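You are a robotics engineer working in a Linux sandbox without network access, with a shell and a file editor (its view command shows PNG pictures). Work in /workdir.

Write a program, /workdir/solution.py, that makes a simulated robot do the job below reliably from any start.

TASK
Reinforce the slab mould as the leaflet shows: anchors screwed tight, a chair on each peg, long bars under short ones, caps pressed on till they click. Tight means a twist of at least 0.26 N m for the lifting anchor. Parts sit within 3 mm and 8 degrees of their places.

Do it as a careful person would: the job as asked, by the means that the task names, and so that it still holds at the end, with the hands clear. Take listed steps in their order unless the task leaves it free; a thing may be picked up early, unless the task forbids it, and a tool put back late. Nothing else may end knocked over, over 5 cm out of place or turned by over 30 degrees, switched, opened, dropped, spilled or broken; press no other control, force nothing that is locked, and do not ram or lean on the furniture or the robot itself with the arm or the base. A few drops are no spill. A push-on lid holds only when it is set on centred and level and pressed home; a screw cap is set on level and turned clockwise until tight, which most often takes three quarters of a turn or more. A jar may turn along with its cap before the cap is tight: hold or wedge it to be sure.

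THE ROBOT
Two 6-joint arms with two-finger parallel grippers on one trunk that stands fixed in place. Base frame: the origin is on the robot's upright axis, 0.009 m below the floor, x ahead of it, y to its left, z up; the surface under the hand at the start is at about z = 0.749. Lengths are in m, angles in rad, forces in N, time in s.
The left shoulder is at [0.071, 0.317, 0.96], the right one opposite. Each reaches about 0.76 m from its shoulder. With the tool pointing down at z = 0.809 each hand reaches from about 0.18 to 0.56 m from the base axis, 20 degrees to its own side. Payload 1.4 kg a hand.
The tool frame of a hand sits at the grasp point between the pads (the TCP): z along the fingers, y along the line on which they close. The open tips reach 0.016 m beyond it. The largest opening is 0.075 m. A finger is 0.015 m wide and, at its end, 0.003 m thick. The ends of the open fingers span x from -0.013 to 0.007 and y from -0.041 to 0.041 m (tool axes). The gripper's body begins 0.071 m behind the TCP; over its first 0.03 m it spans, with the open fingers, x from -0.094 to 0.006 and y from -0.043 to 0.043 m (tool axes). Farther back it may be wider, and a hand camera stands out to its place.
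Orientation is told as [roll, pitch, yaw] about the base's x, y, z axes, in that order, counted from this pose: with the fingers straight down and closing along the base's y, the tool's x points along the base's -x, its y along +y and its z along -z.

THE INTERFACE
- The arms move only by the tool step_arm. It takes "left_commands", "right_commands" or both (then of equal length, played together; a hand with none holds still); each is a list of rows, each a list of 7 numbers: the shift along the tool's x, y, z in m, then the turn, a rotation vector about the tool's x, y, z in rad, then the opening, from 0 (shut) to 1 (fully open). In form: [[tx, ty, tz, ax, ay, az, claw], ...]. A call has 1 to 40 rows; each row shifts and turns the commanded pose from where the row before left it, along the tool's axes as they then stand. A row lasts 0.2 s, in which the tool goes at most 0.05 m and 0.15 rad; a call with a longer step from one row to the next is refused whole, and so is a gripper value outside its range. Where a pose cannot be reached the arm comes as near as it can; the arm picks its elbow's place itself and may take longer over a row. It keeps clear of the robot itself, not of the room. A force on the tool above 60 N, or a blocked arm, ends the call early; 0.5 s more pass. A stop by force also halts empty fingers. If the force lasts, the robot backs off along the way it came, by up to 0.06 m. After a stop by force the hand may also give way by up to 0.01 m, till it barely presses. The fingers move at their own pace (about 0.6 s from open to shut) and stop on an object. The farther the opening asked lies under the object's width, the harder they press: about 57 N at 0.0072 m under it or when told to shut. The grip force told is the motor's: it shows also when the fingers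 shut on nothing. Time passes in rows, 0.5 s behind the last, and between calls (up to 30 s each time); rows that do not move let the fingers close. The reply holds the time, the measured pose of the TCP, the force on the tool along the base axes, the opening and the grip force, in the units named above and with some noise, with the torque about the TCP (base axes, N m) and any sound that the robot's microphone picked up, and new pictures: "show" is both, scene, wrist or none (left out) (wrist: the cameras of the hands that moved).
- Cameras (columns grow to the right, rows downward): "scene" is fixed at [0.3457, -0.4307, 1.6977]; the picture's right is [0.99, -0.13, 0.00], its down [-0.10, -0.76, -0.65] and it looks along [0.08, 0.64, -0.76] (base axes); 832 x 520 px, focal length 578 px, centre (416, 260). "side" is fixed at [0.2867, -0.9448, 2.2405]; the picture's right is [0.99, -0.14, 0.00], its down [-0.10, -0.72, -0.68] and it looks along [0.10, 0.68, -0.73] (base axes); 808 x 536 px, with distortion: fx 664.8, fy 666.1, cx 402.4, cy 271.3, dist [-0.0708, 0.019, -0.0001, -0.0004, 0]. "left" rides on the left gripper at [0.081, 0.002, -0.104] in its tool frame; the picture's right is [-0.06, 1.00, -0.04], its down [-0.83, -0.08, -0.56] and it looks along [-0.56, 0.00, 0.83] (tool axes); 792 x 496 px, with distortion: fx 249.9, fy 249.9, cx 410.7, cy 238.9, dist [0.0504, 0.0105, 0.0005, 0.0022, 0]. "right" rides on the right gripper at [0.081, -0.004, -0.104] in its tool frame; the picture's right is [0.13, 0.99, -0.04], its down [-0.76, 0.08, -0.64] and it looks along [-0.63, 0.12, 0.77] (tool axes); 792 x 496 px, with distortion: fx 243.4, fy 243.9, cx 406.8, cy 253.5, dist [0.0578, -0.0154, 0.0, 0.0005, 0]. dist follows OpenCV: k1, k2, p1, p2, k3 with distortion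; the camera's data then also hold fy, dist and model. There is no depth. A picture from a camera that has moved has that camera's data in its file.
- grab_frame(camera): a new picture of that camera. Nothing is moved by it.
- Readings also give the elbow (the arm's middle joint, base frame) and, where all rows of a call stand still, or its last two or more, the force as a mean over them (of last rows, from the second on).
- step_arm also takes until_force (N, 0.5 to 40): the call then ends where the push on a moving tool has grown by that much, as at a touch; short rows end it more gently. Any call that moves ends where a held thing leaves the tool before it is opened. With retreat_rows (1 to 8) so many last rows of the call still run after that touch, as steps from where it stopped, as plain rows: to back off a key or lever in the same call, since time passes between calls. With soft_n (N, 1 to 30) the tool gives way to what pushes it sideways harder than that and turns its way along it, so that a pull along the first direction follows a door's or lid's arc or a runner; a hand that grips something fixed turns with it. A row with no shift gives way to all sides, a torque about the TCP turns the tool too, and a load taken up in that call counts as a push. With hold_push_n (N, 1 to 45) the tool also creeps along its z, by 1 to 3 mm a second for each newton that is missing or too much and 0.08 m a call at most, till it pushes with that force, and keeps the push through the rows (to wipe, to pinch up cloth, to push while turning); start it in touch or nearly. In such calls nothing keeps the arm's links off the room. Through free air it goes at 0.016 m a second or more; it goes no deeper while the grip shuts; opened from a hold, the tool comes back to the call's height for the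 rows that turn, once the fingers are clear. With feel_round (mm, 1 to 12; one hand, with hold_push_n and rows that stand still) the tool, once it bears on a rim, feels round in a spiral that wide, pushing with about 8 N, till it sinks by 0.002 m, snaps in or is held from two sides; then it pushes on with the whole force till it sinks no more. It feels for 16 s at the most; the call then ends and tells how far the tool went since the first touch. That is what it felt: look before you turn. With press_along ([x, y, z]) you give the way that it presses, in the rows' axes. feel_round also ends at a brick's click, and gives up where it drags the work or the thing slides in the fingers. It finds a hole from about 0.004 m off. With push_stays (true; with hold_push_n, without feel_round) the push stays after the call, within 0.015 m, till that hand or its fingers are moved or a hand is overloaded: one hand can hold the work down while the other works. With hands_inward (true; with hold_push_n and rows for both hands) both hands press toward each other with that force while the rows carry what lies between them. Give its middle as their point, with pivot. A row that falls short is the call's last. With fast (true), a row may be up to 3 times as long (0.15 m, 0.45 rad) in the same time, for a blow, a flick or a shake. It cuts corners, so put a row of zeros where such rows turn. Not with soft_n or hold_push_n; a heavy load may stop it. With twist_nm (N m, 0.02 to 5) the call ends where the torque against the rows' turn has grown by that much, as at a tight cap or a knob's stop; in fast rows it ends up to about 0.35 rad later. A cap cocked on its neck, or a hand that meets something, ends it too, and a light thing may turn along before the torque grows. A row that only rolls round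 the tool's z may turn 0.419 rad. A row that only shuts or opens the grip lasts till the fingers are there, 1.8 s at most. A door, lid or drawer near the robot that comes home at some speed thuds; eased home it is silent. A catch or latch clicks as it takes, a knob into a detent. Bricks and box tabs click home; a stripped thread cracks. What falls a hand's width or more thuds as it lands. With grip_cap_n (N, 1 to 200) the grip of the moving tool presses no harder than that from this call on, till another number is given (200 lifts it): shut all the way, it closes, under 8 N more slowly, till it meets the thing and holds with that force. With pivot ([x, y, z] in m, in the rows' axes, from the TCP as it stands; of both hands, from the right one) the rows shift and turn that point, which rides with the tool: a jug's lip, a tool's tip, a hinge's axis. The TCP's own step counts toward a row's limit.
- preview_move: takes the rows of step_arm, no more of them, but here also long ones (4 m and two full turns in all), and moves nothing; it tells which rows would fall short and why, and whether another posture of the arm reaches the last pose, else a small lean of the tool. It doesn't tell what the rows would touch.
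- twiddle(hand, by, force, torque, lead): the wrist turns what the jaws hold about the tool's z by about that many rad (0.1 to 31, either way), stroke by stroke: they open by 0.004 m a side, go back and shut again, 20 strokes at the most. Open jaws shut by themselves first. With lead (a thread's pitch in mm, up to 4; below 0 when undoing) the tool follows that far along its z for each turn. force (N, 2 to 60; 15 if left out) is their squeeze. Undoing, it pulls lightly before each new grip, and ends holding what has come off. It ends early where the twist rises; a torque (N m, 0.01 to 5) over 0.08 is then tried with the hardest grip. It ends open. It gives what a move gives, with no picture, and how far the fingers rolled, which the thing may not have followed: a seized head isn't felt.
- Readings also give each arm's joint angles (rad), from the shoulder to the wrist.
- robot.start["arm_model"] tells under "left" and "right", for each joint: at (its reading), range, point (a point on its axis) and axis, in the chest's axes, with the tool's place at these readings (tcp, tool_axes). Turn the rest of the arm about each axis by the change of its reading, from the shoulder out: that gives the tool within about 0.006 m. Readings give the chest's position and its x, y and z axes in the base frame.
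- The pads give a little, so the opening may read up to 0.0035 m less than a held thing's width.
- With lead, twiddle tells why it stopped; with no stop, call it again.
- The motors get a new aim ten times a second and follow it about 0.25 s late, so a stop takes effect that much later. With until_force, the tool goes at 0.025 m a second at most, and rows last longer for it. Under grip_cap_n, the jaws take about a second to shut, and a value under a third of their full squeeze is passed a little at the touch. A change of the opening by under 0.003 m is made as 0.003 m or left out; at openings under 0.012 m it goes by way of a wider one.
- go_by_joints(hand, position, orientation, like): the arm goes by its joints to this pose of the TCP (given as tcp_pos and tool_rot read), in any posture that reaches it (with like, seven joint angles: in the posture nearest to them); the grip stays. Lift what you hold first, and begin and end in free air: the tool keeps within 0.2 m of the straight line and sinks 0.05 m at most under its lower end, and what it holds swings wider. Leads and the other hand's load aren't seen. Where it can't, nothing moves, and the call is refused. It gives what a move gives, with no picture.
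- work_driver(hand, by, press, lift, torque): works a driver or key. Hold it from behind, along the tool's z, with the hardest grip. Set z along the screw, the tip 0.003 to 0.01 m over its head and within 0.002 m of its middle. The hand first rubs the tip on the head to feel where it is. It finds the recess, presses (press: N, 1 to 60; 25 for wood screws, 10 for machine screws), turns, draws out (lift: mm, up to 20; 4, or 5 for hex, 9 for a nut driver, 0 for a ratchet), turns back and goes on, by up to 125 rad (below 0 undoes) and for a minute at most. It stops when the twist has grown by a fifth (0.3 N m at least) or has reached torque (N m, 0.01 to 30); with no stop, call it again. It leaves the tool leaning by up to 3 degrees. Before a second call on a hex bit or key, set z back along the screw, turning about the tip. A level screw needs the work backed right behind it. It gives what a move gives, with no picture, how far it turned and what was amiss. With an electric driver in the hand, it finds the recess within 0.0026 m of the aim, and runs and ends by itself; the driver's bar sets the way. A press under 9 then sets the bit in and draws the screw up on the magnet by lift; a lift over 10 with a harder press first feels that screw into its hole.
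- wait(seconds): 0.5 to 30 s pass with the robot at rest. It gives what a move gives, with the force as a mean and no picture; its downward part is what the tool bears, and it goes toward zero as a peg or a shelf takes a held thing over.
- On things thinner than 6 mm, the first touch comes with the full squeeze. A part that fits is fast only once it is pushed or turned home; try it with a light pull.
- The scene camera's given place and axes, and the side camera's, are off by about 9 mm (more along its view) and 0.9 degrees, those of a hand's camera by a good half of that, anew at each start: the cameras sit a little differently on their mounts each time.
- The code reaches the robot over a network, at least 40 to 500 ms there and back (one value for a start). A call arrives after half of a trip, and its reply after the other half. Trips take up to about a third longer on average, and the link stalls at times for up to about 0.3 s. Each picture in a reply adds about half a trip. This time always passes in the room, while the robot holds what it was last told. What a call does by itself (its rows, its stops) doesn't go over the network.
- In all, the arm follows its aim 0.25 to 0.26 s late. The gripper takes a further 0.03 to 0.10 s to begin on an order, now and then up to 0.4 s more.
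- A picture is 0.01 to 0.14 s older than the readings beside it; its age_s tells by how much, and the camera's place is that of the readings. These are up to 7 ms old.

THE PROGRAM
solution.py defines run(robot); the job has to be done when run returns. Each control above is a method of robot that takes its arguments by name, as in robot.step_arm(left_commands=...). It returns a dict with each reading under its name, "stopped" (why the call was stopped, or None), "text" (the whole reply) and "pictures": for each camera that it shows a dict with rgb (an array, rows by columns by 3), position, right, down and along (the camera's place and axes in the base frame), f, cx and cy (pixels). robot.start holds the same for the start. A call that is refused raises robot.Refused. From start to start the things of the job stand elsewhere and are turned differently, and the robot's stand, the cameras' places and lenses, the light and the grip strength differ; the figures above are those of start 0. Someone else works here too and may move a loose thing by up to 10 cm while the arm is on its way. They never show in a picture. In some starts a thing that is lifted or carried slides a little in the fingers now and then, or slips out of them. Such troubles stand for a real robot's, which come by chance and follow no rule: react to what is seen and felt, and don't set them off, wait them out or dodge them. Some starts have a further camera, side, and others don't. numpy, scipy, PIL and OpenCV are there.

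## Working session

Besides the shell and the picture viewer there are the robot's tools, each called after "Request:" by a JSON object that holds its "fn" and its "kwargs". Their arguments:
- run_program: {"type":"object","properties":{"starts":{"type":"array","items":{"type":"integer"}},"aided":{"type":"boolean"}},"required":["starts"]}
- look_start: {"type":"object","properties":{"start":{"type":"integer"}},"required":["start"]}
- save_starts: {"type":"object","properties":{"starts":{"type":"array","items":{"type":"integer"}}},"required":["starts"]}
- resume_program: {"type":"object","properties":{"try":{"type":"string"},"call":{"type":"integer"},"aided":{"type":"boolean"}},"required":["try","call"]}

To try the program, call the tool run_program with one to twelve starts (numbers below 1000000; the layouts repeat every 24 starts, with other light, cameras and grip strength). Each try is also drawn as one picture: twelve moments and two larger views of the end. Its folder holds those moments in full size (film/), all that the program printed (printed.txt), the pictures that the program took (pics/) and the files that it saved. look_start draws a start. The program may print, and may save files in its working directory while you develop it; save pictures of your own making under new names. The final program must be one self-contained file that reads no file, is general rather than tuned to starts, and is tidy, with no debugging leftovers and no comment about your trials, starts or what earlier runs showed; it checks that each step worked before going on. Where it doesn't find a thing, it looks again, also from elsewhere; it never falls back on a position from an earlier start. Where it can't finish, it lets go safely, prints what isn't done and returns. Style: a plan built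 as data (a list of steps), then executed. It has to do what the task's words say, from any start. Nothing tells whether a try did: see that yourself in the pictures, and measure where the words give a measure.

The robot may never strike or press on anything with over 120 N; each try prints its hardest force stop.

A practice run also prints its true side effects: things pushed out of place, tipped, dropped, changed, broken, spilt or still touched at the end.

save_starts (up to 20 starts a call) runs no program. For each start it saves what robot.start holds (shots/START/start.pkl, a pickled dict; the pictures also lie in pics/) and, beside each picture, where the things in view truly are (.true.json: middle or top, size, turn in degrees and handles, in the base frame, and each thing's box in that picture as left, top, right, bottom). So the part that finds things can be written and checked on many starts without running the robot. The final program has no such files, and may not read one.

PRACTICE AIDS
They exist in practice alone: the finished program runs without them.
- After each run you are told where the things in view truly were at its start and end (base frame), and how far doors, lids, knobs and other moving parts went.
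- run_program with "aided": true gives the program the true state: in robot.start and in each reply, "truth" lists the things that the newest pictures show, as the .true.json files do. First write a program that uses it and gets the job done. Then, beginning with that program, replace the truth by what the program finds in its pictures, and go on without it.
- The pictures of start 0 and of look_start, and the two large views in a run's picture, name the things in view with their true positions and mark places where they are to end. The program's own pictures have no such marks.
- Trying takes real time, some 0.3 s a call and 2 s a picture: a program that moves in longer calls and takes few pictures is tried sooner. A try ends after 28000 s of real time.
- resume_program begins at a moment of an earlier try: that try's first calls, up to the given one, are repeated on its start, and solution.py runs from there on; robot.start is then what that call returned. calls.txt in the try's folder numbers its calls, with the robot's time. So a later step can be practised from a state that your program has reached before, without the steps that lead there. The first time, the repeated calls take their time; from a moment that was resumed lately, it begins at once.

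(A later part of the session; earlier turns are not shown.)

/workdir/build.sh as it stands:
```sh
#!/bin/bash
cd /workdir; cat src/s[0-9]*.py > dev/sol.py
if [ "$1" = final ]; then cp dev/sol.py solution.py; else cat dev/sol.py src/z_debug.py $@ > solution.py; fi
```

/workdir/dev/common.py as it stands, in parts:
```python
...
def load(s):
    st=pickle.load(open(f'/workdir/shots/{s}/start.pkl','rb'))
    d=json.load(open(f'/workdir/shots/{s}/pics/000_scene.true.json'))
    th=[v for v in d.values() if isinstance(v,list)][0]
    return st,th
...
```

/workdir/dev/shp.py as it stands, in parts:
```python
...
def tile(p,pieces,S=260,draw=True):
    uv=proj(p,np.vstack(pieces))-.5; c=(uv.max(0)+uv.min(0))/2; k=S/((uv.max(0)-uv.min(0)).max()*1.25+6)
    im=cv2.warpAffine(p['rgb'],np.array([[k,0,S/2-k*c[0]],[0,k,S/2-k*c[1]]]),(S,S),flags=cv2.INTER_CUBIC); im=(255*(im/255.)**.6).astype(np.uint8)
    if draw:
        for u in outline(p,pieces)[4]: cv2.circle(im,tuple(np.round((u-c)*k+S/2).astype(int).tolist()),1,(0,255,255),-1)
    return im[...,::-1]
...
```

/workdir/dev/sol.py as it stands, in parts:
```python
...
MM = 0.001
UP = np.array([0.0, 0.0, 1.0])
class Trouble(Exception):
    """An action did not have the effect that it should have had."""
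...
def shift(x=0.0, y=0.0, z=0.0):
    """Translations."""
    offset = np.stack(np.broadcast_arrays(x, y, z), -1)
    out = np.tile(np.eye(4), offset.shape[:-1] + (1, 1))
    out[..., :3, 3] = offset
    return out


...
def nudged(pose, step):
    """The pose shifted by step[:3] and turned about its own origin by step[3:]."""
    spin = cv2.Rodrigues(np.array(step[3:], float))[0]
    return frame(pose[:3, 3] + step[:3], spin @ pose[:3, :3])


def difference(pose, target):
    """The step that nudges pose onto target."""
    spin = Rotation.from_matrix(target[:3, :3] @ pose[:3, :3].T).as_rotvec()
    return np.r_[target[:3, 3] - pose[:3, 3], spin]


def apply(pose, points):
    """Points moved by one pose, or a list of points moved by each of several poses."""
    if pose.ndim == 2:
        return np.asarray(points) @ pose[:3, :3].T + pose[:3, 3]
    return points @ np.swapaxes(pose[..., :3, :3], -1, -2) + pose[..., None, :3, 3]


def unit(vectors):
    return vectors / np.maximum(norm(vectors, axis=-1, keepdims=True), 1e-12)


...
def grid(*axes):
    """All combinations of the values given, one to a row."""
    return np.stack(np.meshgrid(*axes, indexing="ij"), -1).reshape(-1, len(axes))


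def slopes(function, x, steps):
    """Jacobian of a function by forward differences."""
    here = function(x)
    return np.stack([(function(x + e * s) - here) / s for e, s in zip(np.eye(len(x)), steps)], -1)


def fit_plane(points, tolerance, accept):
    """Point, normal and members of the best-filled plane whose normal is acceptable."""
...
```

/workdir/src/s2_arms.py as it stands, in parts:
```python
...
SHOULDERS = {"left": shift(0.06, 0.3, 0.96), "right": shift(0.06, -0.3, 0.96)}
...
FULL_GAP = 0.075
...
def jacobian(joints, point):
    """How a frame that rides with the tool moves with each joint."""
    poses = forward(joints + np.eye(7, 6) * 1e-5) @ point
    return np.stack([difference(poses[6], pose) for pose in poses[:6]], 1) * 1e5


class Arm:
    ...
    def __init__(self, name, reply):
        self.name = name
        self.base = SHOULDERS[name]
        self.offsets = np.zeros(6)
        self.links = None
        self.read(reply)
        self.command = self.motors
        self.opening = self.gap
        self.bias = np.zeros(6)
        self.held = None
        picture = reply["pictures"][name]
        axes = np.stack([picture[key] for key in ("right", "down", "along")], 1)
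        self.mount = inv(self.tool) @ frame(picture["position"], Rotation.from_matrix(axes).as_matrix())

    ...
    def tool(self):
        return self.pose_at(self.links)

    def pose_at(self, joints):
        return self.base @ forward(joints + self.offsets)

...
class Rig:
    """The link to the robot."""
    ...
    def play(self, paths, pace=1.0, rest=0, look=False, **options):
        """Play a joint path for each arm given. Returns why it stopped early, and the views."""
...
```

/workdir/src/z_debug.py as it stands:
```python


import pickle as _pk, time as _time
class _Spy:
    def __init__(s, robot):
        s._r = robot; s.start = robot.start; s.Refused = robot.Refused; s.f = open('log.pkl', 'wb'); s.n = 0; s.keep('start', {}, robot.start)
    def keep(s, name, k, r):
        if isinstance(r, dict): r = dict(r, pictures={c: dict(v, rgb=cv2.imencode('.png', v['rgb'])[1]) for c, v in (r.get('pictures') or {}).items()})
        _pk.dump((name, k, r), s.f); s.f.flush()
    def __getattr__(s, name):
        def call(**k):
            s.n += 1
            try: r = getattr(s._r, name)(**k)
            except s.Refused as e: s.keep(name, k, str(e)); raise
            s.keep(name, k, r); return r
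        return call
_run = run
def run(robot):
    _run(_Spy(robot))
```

View /workdir/v/a.png

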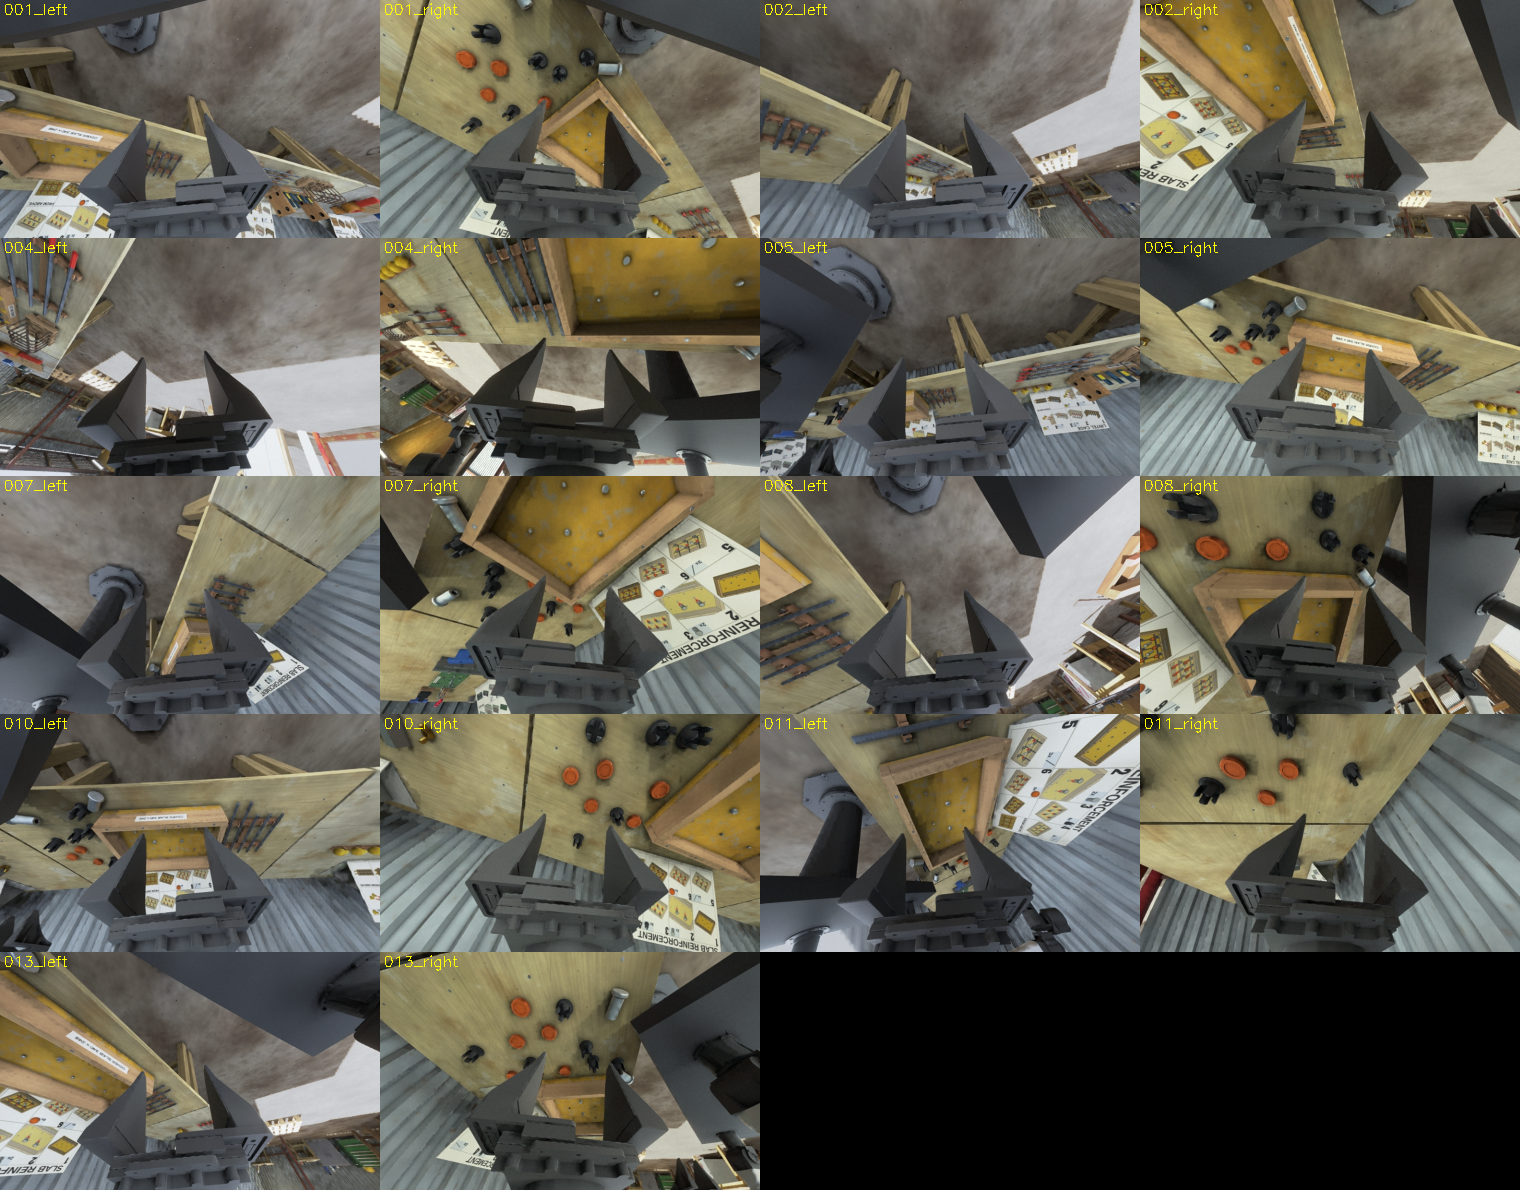

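```bash
cd /workdir; cat > src/s3_view.py <<'E'
# ---------------------------------------------------------------------------- pictures

TRUNK = grid([-0.2, 0.125], [-0.455, 0.455], [0.85, 0.895])
HAND_BODY = grid([-94, 6], [-43, 43], [-101, -71]) * MM
FINGER = np.vstack([grid([-8, 6.7], [0, 3], [16]), grid([-92, 8.6], [0, 25.5], [-59, -71])]) * MM
FINGER_AS_SEEN = [np.vstack([grid([-6, 6.7], [0, 2.6], [16]), grid([-26, 7.4], [0, 6.5], [-10])]) * MM,
                  np.vstack([grid([-26, 7.4], [0, 6.5], [-10]) * MM, FINGER[4:]])]


def both_fingers(points, gap):
    return [(points + [0, gap / 2, 0]) * [1, side, 1] for side in (-1, 1)]


def sample(image, pixels, smooth=True):
    """Values of an image at any array of pixel places; zero outside of it."""
    flat = pixels.reshape(-1, 2).astype(np.float32)
    padded = np.pad(flat, ((0, 512 - len(flat) % 512), (0, 0))).reshape(-1, 512, 2)
    values = cv2.remap(image, padded, None, cv2.INTER_LINEAR if smooth else cv2.INTER_NEAREST)
    return values.reshape(-1, *image.shape[2:])[:len(flat)].reshape(pixels.shape[:-1] + image.shape[2:])


def blur(image, sigma):
    return cv2.GaussianBlur(np.asarray(image, np.float32), (0, 0), sigma)


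def grow(image, radius):
    size = 2 * int(round(radius)) + 1
    return cv2.dilate(image, cv2.getStructuringElement(cv2.MORPH_ELLIPSE, (size, size)))


def tint(colour, a, b):
    """Balance of two colour channels, which light and shade leave much the same."""
    return (colour[..., a] - colour[..., b]) / (colour[..., a] + colour[..., b] + 12)


class View:
    """A picture from a hand's camera, with the posture in which it was taken."""

    def __init__(self, arm, picture):
        self.arm, self.joints, self.gap = arm, arm.links, arm.gap
        self.rgb = picture["rgb"]
        self.focus = np.array([picture["f"], picture.get("fy", picture["f"])])
        self.centre = np.array([picture["cx"], picture["cy"]]) - 0.5
        self.distortion = picture.get("dist", np.zeros(5))
        self.place(np.zeros(6))

    def place(self, slack):
        """Set the camera's pose: where the joints put it, nudged by some slack."""
        self.slack = slack
        self.pose = nudged(self.arm.pose_at(self.joints) @ self.arm.mount, slack)
        self.tool = self.pose @ inv(self.arm.mount)
        self.eye = self.pose[:3, 3]
        self.__dict__.pop("clear", None)

    def project(self, points, pose=None):
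        local = apply(inv(self.pose if pose is None else pose), points)
        flat = local[..., :2] / np.maximum(local[..., 2:], 0.002)
        flat = np.where(local[..., 2:] > 0.002, flat, unit(flat) * 50)
        k1, k2, p1, p2, k3 = self.distortion
        field_edge = norm((self.centre + 30) / self.focus)
        x, y = np.moveaxis(flat / np.maximum(norm(flat, axis=-1, keepdims=True) / field_edge, 1), -1, 0)
        r2 = x * x + y * y
        skew = np.stack([2 * p1 * x * y + p2 * (r2 + 2 * x * x), 2 * p2 * x * y + p1 * (r2 + 2 * y * y)], -1)
        radial = 1 + r2 * (k1 + r2 * (k2 + r2 * k3))
        return (flat * radial[..., None] + skew) * self.focus + self.centre

    def colour(self, pixels):
        return sample(self.rgb.astype(np.float32), pixels) * self.arm.balance

    def cover(self, pieces):
        """Mask of the pixels that some convex pieces fill."""
        mask = np.zeros(self.rgb.shape[:2], np.uint8)
        for piece in pieces:
            depth = (piece - self.eye) @ self.pose[:3, 2] - 0.01
            ahead = depth > 0
            if not ahead.any():
                continue
            if not ahead.all():
                share = (depth[ahead, None] / (depth[ahead, None] - depth[~ahead]))[..., None]
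                cuts = piece[ahead, None] * (1 - share) + piece[~ahead] * share
                piece = np.vstack([piece[ahead], cuts.reshape(-1, 3)])
            corners = np.round(self.project(piece) * 16).astype(np.int32)
            cv2.fillConvexPoly(mask, cv2.convexHull(corners), 1, shift=4)
        return mask

    @cached_property
    def clear(self):
        """Mask of the pixels that neither the hand nor the trunk hides."""
        hand = [HAND_BODY * [1, 1.25, 1] + [0.004, 0, 0.002], HAND_BODY - [0, 0, 0.03]]
        hand += [finger for piece in FINGER_AS_SEEN for finger in both_fingers(piece, self.gap)]
        mask = grow(self.cover([apply(self.tool, piece) for piece in hand]), 3) | grow(self.cover([TRUNK]), 6)
        mask[[0, 1, -2, -1]] = mask[:, [0, 1, -2, -1]] = 1
        return 1 - mask

    def corners(self, rays, count):
        """SIFT features of the picture redrawn along the given world rays."""
        pixels = self.project(self.eye + rays)
        image = sample(self.rgb.astype(np.float32) @ np.float32([0.15, 0.3, 0.55]), pixels).astype(np.uint8)
        mask = 1 - grow(1 - sample(self.clear, pixels, smooth=False), 9)
        points, codes = cv2.SIFT_create(count, contrastThreshold=0.008).detectAndCompute(image, mask)
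        if len(points) < 5:
            return np.zeros((5, 3)), np.zeros((5, 128), np.float32)
        found = sample(rays.astype(np.float32), np.array([point.pt for point in points]) - 0.25)
        return unit(found) @ self.pose[:3, :3], np.sqrt(codes / codes.sum(1, keepdims=True))

    @cached_property
    def features(self):
        """Features as seen straight down and as seen all round: camera rays and their codes."""
        v, u = np.mgrid[-500:500, -500:500] / 300
        below = np.stack([u, -v, -np.ones_like(u)], -1)
        v, u = np.mgrid[-100:300, -940:940] / 300
        around = np.stack([np.cos(u), -np.sin(u), -v], -1)
        return [self.corners(below, 2200), self.corners(around, 1200)]


def edge_offsets(profiles, offsets, strength=None):
    """Where each profile rises most steeply, and by how much it rises there."""
    rise = np.gradient(cv2.GaussianBlur(profiles.astype(np.float32), (25, 1), 2.5), axis=1) * 10
    rise = rise if strength is None else strength(rise)
    peaks = (rise >= np.roll(rise, 1, 1)) & (rise >= np.roll(rise, -1, 1))
    merit = rise * peaks * (1 - 0.5 * (offsets / offsets[-9]) ** 2)
    best = merit[:, 8:-8].argmax(1) + 8
    rows = np.arange(len(best))
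    return offsets[best], (rise * peaks)[rows, best], best


def across(pixels, normals, span):
    """Offsets and pixel places along each normal, four to a pixel."""
    offsets = np.arange(-4 * round(span) - 8, 4 * round(span) + 9) / 4
    return offsets, pixels[:, None] + normals[:, None] * offsets[:, None]


E
cat > src/s4_calibration.py <<'E'
# ---------------------------------------------------------------------------- calibration

SURVEY = np.array([(0.0, 0.0, 1.7, 1.44, 0.0, 0.0), (0.75, 0.5, 1.1, 1.35, 0.0, 0.3),
                   (0.5, 0.8, 0.7, 1.3, 0.25, -1.6), (0.9, 0.05, 1.7, 1.35, -0.2, 1.5),
                   (0.1, 0.5, 1.1, 1.35, 0.0, 1.7), (-0.1, 0.35, 1.6, 1.4, 0.1, -1.0),
                   (-0.75, 0.5, 1.1, 1.35, 0.0, -0.3), (-0.5, 0.8, 0.7, 1.3, -0.25, 1.6),
                   (-0.9, 0.05, 1.7, 1.35, 0.2, -1.5)])
OFFSET_SPREAD = np.array([20, 20, 20, 30, 30, 60]) * 1e-3
BASE_SPREAD = np.array([3, 3, 3, 15, 15, 2]) * 1e-3
MOUNT_SPREAD = np.array([5, 5, 5, 15, 15, 15]) * 1e-3
SLACK_SPREAD = np.array([0.5, 0.5, 0.5, 1.5, 1.5, 1.5]) * 1e-3


def finger_edges(gap):
    """Curves along the fingers that the camera sees against the background, with their sides."""
    z = np.arange(14.0, -57, -1)
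    thick = np.interp(-z, [-15, -10, -5, 0, 5, 10, 20, 30, 40, 50, 57],
                      [2.62, 3.51, 4.31, 5.08, 5.93, 6.52, 10.05, 14.08, 17.96, 21.77, 23.53])
    outer = np.c_[np.interp(-z, [-16, 60], [6.7, 8.6]), thick, z]
    z = np.arange(13.0, -20, -1)
    back = np.interp(-z, [-14, -8, 0, 10, 20], [-7.4, -13.0, -19.5, -25.7, -32.3])
    inner = np.c_[back, np.full_like(z, 0.13), z]
    tip = grid([6.5], np.linspace(0.5, 1.5, 4), [16])
    return [(curve, side * sense) for line, sense in ((outer, 1), (inner, -1), (tip, 1))
            for curve, side in zip(both_fingers(line * MM, gap), (-1, 1))]


def fit_mount(arm, views):
    """Place the camera on the hand by the outline of the open fingers. Returns the pose and its weight."""
    views = [view for view in views if view.arm is arm and view.gap > FULL_GAP - MM]
    lens, curves = views[0], finger_edges(FULL_GAP)
    body = lens.project(grid([6], np.linspace(-30, 30, 30), np.linspace(-78, -66, 8)) * MM, arm.mount)
    grey = np.median([np.median(sample(view.rgb, body), 0) + 1.0 for view in views[:len(SURVEY)]], 0)
    arm.balance = (grey.mean() / grey).astype(np.float32)
    warmth = np.sort([view.rgb @ (arm.balance * np.float32([1, 0, -1])) for view in views], 0)
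    warmth = warmth[len(views) // 3:].mean(0)
    points = np.vstack([curve for curve, _ in curves])
    step = np.zeros(6)
    for span in (25, 20, 14, 10, 7, 5, 4, 3, 3, 3):
        mount = nudged(arm.mount, step)
        normals = np.vstack([side * unit(np.gradient(lens.project(curve, mount), axis=0))[:, ::-1] * [1, -1]
                             for curve, side in curves])
        offsets, pixels = across(lens.project(points, mount), normals, span)
        profiles = sample(warmth, pixels)
        miss, rise, _ = edge_offsets(profiles, offsets, lambda r: r * (np.roll(profiles, 8, 1) < 14))
        slope = slopes(lambda x: (lens.project(points, nudged(arm.mount, x)) * normals).sum(1), step, [1e-5] * 6)
        weights = (rise > 8) / (1 + (4 * miss / span) ** 2) / (0.5 + span / 10) ** 2
        weight = slope.T @ (slope * weights[:, None]) + np.diag(MOUNT_SPREAD ** -2)
        step = step + np.linalg.solve(weight, slope.T @ (weights * miss) - step / MOUNT_SPREAD ** 2)
    return nudged(arm.mount, step), inv(inv(weight) + np.diag((0.3 * SLACK_SPREAD) ** 2))


def cross_matrix(vectors):
    return np.cross(np.eye(3), vectors[..., None, :])


class Calibration:
    """Fits both arms to features that their cameras see from many postures."""

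    def __init__(self, arms):
        self.arms, self.views, self.links = arms, [], {}

    def root(self, feature):
        while self.links.setdefault(feature, feature) != feature:
            feature = self.links[feature]
        return feature

    def add(self, view):
        for number, other in enumerate(self.views):
            pairs, rays = [], []
            for sort, ((a, a_codes), (b, b_codes)) in enumerate(zip(view.features, other.features)):
                likeness, rows = a_codes @ b_codes.T, np.arange(len(a))
                match = likeness.argmax(1)
                best = likeness[rows, match]
                mutual = best >= likeness.max(0)[match]
                likeness[rows, match] = 0
                for k in rows[mutual & (1 - best < 0.58 * (1 - likeness.max(1)))]:
                    pairs.append(((len(self.views), sort, k), (number, sort, match[k])))
                    rays.append((a[k, :2] / a[k, 2], b[match[k], :2] / b[match[k], 2]))
            if len(pairs) < 18:
                continue
            a, b = np.swapaxes(rays, 0, 1).copy()
            agreed = cv2.findEssentialMat(a, b, np.eye(3), cv2.RANSAC, 0.999, 0.004)[1]
            if agreed is not None and agreed.sum() >= 12:
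                for first, second in itertools.compress(pairs, agreed.ravel()):
                    self.links[self.root(first)] = self.root(second)
        self.views.append(view)

    def sightings(self):
        """Rough points, and for each sighting of one: the view, the point and the camera's ray."""
        tracks, points, seen = {}, [], []
        for feature in list(self.links):
            tracks.setdefault(self.root(feature), []).append(feature)
        for track in tracks.values():
            numbers = [feature[0] for feature in track]
            if len(track) < 3 or len(set(numbers)) < len(track):
                continue
            rays = np.array([self.views[n].features[sort][0][k] for n, sort, k in track])
            poses = np.array([self.views[n].pose for n in numbers])
            world = np.einsum("nij,nj->ni", poses[:, :3, :3], rays)
            flat = np.eye(3) - world[:, :, None] * world[:, None]
            point = np.linalg.solve(flat.sum(0) + 1e-9 * np.eye(3), np.einsum("nij,nj->i", flat, poses[:, :3, 3]))
            towards = point - poses[:, :3, 3]
            if (unit(towards) * world).sum(1).min() > 0.98 and 0.07 < norm(towards, axis=1).min() < 1.6:
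                seen += [(n, len(points), ray) for n, ray in zip(numbers, rays)]
                points.append(point)
        if len(points) < 40:
            raise Trouble("the cameras show too little to find the bench by")
        return (np.array(points), *map(np.array, zip(*seen)))

    def camera_slopes(self):
        """How each camera moves with its arm's offsets, base and mount, and with its own slack."""
        out = np.eye(6 * len(self.views), 36 + 6 * len(self.views), 36)
        for n, view in enumerate(self.views):
            arm, by_base = view.arm, np.eye(6)
            by_base[:3, 3:] = -cross_matrix(view.eye - arm.base[:3, 3])
            first = 18 * self.arms.index(arm)
            out[6 * n:6 * n + 6, first:first + 18] = np.hstack([
                jacobian(view.joints + arm.offsets, arm.mount), by_base, np.kron(np.eye(2), view.tool[:3, :3])])
        return out

    def solve(self):
        """Bundle adjustment. Returns the points that came out well."""
        mounts = [fit_mount(arm, self.views) for arm in self.arms]
        points, cameras, owners, rays = self.sightings()
        count = len(self.views)
        prior = np.diag(np.r_[np.tile(np.r_[OFFSET_SPREAD, BASE_SPREAD, MOUNT_SPREAD], 2),
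                              np.tile(SLACK_SPREAD, count)] ** -2)
        prior[12:18, 12:18], prior[30:36, 30:36] = (weight for _, weight in mounts)
        for tolerance in np.maximum(0.08 * 0.7 ** np.arange(22), 0.002):
            poses = np.array([view.pose for view in self.views])[cameras]
            towards = points[owners] - poses[:, :3, 3]
            expected, seen = unit(towards), np.einsum("nij,nj->ni", poses[:, :3, :3], rays)
            miss = expected - seen
            weights = (500 / np.sqrt(1 + (miss ** 2).sum(1) / tolerance ** 2))[:, None, None]
            by_point = weights * (np.eye(3) - expected[:, :, None] * expected[:, None])
            by_point /= norm(towards, axis=1)[:, None, None]
            rows = np.concatenate([-by_point, weights * cross_matrix(seen), by_point, -weights * miss[..., None]], 2)
            products = np.swapaxes(rows, 1, 2) @ rows
            of_camera, of_point = np.zeros((count, 6, 10)), np.zeros((len(points), 3, 10))
            np.add.at(of_camera, cameras, products[:, :6])
            np.add.at(of_point, owners, products[:, 6:9])
            coupling = np.zeros((len(points), 3, count, 6))
            coupling[owners, :, cameras] = products[:, 6:9, :6]
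            spread = inv(of_point[..., 6:9] + 100 * np.eye(3))
            follow = (spread @ coupling.reshape(len(points), 3, -1)).reshape(-1, 6 * count)
            reduced = -coupling.reshape(-1, 6 * count).T @ follow
            reduced.reshape(count, 6, count, 6)[range(count), :, range(count)] += of_camera[..., :6]
            pull = of_camera[..., 9].ravel() - follow.T @ of_point[..., 9].ravel()
            state = [np.r_[arm.offsets, difference(SHOULDERS[arm.name], arm.base), difference(mount, arm.mount)]
                     for arm, (mount, _) in zip(self.arms, mounts)] + [view.slack for view in self.views]
            slope = self.camera_slopes()
            step = np.linalg.solve(slope.T @ reduced @ slope + prior, slope.T @ pull - prior @ np.concatenate(state))
            points = points + (spread @ of_point[..., 9:])[..., 0] - (follow @ (slope @ step)).reshape(-1, 3)
            for arm, own in zip(self.arms, step[:36].reshape(2, 3, 6)):
                arm.offsets = arm.offsets + own[0]
                arm.base, arm.mount = nudged(arm.base, own[1]), nudged(arm.mount, own[2])
            for view, own in zip(self.views, step[36:].reshape(-1, 6)):
                view.place(view.slack + own)
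        self.stats = (len(points), np.median(norm(miss, axis=1)), np.bincount(cameras[norm(miss, axis=1) < 0.004], minlength=count))  # DEBUG
        agreed = np.bincount(owners, norm(miss, axis=1) < 0.004) >= 3
        return self.level(points[agreed & (np.trace(spread, axis1=1, axis2=2) < 0.004 ** 2)])

    def level(self, points):
        """Turn the whole frame so that the bench top is level."""
        low = points[(np.abs(points[:, 2] - 0.75) < 0.05) & (norm(points[:, :2] - [0.45, 0], axis=1) < 0.8)]
        plane = fit_plane(low, 0.002, lambda normals: np.abs(normals[:, 2]) > 0.995) if len(low) > 20 else None
        if plane is None:
            raise Trouble("the bench top was not found")
        centre, normal, _ = plane
        change = nudged(shift(*centre), np.r_[0, 0, 0, np.cross(normal, UP)]) @ shift(*-centre)
        for arm in self.arms:
            arm.base = change @ arm.base
        for view in self.views:
            view.place(view.slack)
        return apply(change, points)


E
sed -i 's/        self.held = None/        self.balance = np.ones(3, np.float32)\n        self.held = None/' src/s2_arms.py
cat > dev/rp.py <<'E'
import sys,pickle,time,os,glob
import sol
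from sol import *
np.set_printoptions(precision=4,suppress=True,linewidth=170)
def log(run):
    f=open(f'/workdir/runs/{run}/log.pkl','rb')
    while 1:
        try: n,k,r=pickle.load(f)
        except Exception: return
        yield n,k,r
def dec(r): return dict(r,pictures={c:dict(v,rgb=cv2.imdecode(v['rgb'],1)) for c,v in r['pictures'].items()})
class End(BaseException): pass
class Replay:
    class Refused(Exception): pass
    def __init__(s,run): s.it=log(run); s.start=dec(next(s.it)[2]); s.n=0
    def __getattr__(s,name):
        def call(**k):
            try: n,k0,r=next(s.it)
            except StopIteration: raise End()
            s.n+=1; assert n==name,(s.n,n,name)
            if isinstance(r,str): raise s.Refused(r)
            return dec(r)
        return call
def save(im,name='a'): cv2.imwrite(f'/workdir/v/{name}.png',np.clip(im,0,255).astype(np.uint8)[...,::-1] if im.ndim==3 else np.clip(im,0,255).astype(np.uint8))
def mont(T,cols):
    T=[np.dstack([t]*3) if t.ndim==2 else t for t in T]; H=max(t.shape[0] for t in T);W=max(t.shape[1] for t in T); M=np.zeros((H*((len(T)+cols-1)//cols),W*cols,3),np.float32)
    for i,t in enumerate(T): M[i//cols*H:i//cols*H+t.shape[0],i%cols*W:i%cols*W+t.shape[1]]=t
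    return M
E
cat > dev/t1.py <<'E'
from rp import *
for run in sys.argv[1:]:
    t=time.time(); R=Replay(run); rig=Rig(R); cal=Calibration(rig.arms)
    for q in SURVEY:
        for v in rig.play({a:[q] for a in rig.arms},look=True)[1]: cal.add(v)
    t1=time.time(); P=cal.solve(); print(run,'%.0f %.0f s'%(t1-t,time.time()-t1),cal.stats,len(P))
    for a in rig.arms: print('  ',np.round(a.offsets*1e3,1),np.round(difference(SHOULDERS[a.name],a.base)*1e3,1),np.round(difference(fit_mount(a,cal.views)[0],a.mount)*1e3,1),a.balance)
    h,e=np.histogram(P[:,2],np.arange(.72,.85,.001)); print('   slack',np.std([v.slack for v in cal.views],0)*1e3,R.start['truth'][0]['foot_top_z'][0],[(round(a*1000+.5,1),b) for a,b in zip(e.tolist(),h.tolist()) if b>14])
    for v in cal.views: v.__dict__.pop('features')
    cal.links={}; pickle.dump((cal,P,R.start['truth']),open(f'../runs/{run}/cal.pkl','wb'))
E
./build.sh; cd dev; python t1.py $(cd ../runs; ls -d 020*)
```

```text
020_start240 16 0 s (496, np.float64(0.0007125674440834039), array([172, 125, 113, 130,  47,  52,  74,  79,  62, 102,  62,  46, 185, 108,  90,  58, 139,  81])) 396
   [ -4.7  11.2 -37.6 -13.8  35.2  49. ] [-3.1 -1.4 -6.8 -1.6 -4.2 -0.1] [-0.  -0.3 -0.1 -0.8  1.1 -2.4] [1.0319 1.     0.97  ]
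   [  4.3  29.1 -34.3 -19.9 -11.2  38.1] [ -3.    1.5  -6.7   1.1 -24.5   0.1] [ 0.1  0.5 -0.   2.  -1.   3.2] [1.0082 0.9722 1.0208]
   slack [0.3258 0.303  0.2743 1.394  1.3031 0.9964] 0.749 [(744.5, 51), (745.5, 137), (746.5, 40), (767.5, 42), (834.5, 17)]
020_start244 16 0 s (562, np.float64(0.0007738252427752523), array([193, 118, 154, 240, 133,  62,  80, 116, 128, 106, 167,  28, 154,  88, 106,  37, 193,  33])) 263
   [ -7.6  19.3 -20.7  23.8 -17.7  87.6] [ -3.7  -2.   -9.    1.1 -18.8  -0.1] [ 0.   0.4 -0.1  0.9 -0.6  1.6] [1.0314 1.0095 0.9617]
   [ 10.5  26.2 -28.9  55.5 -68.1 -39.1] [ -4.    1.6  -9.2   5.5 -18.8   0.1] [ 0.1  0.4 -0.2  1.4  0.8  3.3] [1.0024 0.9742 1.0247]
   slack [0.2789 0.2058 0.226  1.5692 2.1332 0.8459] 0.749 [(742.5, 52), (743.5, 46), (764.5, 20), (765.5, 17)]
020_start251 15 0 s (507, np.float64(0.0007017846044174803), array([168, 143, 184, 108, 105,  60, 153, 124,  82,  79,  51,  48, 155,  81,  33,  55,  91,  81])) 420
   [ 21.7  23.6 -27.2  41.2 -21.6  -8.6] [ -1.9   1.9  -5.4   1.3 -19.3   0.2] [-0.  -0.1 -0.1 -0.4  0.2 -1.2] [0.9627 1.0103 1.0294]
   [  8.   10.1 -33.4  -3.3  27.2 -33.1] [-4.1 -2.2 -5.9 -1.5 -9.2  0.1] [ 0.3  0.3 -0.1  1.  -1.1  2.6] [0.9642 1.0307 1.0075]
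   slack [0.2951 0.25   0.2408 1.2126 1.5836 0.8367] 0.747 [(745.5, 69), (746.5, 128), (747.5, 35), (765.5, 27)]
020_start255 13 0 s (344, np.float64(0.0008520251012333136), array([ 78, 148,  79, 110,  22,   9,  51, 104,  31,  83,  39,  53,  79,  95,  28,  24,  59,  98])) 281
   [-14.7  24.  -33.3  35.4 -18.9   3.9] [ -4.5   1.4  -4.2  -1.1 -19.7  -0.2] [-0.2 -0.6 -0.3 -2.6  3.7 -4.2] [1.0247 1.     0.9765]
   [-27.2  19.9 -46.6 120.4  -2.6 -38.3] [-1.3 -1.8 -5.8 -4.9 -6.8 -0.3] [ 0.2  0.2  0.1  0.6 -2.7  1.7] [1.     0.974  1.0274]
   slack [0.579  0.3201 0.3319 1.2011 2.1036 1.1154] 0.737 [(736.5, 44), (737.5, 85), (738.5, 19), (758.5, 15)]
020_start258 11 0 s (503, np.float64(0.0007254159483042046), array([152, 145, 209, 103,  93,  48, 140, 158,  88,  59,  61,  16, 130,  95,  15,  66,  69, 106])) 410
   [  9.8  21.6 -41.2  97.8  -6.  -42.6] [ -2.5   3.1  -8.5  -2.2 -12.4   0.1] [-0.1  0.1 -0.4 -0.5  0.7 -0. ] [1.     0.9794 1.0215]
   [ 21.4  22.9 -20.7  43.8 -31.  -37.4] [ -4.9  -0.7  -3.8   1.9 -21.4   0.3] [ 0.2  0.2 -0.4  0.8  0.1  2.6] [0.9962 0.963  1.0442]
   slack [0.4337 0.2801 0.2713 1.5203 1.9611 1.0951] 0.74 [(738.5, 38), (739.5, 151), (740.5, 51)]
020_start262 13 0 s (580, np.float64(0.0006556878465900108), array([140, 271,  88, 180,  13,  28,  70, 123,  44, 151,  51,  93, 140, 216, 106, 100, 149, 181])) 490
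   [  2.7  30.  -31.3  30.5  -4.9 -84.1] [ -5.8   1.7 -12.9   3.1 -32.6   0.1] [-0.   0.2 -0.1  0.7  0.2  0.5] [1.0053 0.9596 1.0383]
   [ -0.3  20.1 -28.2  19.7   9.  -76.4] [ -6.   -0.9 -11.1  -0.7 -20.2   0. ] [ 0.4  1.2  0.3  3.9 -5.1  6.6] [0.9598 0.9835 1.0622]
   slack [0.2804 0.2023 0.2084 1.2158 1.7426 0.7804] 0.736 [(729.5, 77), (730.5, 235), (731.5, 48), (751.5, 29)]
```

```bash
cd /workdir && ls && ls src dev old runs | head -150 && cat build.sh && wc -l src/*.py dev/*.py
```

```text
build.sh
dev
last.sh
old
pics
runs
shots
solution.py
src
start0
v
dev:
align.py
cal10.py
common.py
e1.py
errfit.py
errm.py
fing.py
fr.py
g0.py
k0.py
mont.py
mounts.pkl
ortho.py
plot.py
rp.py
sfm.py
shp.py
sol.py
t1.py
top.py

old:
x1.py
x2.py
x3.py
x4.py
x_base.py
x_cal.py
y1.py
y2.py
y3.py
y4.py
y5.py
y_base.py
y_h.py

runs:
004_start1
005_start10
005_start5
005_start6
006_start10
007_start10
008_start10
009_start10
009_start5
010_start10
010_start5
011_start10
012_start10
013_start10
014_start10
015_start10
016_start10
017_start10
018_start10
019_start10
020_start240
020_start244
020_start251
020_start255
020_start258
020_start262

src:
s1_geometry.py
s2_arms.py
s3_view.py
s4_calibration.py
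z_debug.py
#!/bin/bash
cd /workdir; cat src/s[0-9]*.py > dev/sol.py
if [ "$1" = final ]; then cp dev/sol.py solution.py; else cat dev/sol.py src/z_debug.py $@ > solution.py; fi
  108 src/s1_geometry.py
  149 src/s2_arms.py
  132 src/s3_view.py
  178 src/s4_calibration.py
   19 src/z_debug.py
   35 dev/align.py
   46 dev/cal10.py
   13 dev/common.py
   32 dev/e1.py
   33 dev/errfit.py
    6 dev/errm.py
   62 dev/fing.py
    8 dev/fr.py
   18 dev/g0.py
   16 dev/k0.py
   14 dev/mont.py
   27 dev/ortho.py
   13 dev/plot.py
   28 dev/rp.py
   89 dev/sfm.py
   84 dev/shp.py
  567 dev/sol.py
   10 dev/t1.py
   19 dev/top.py
 1706 total
```

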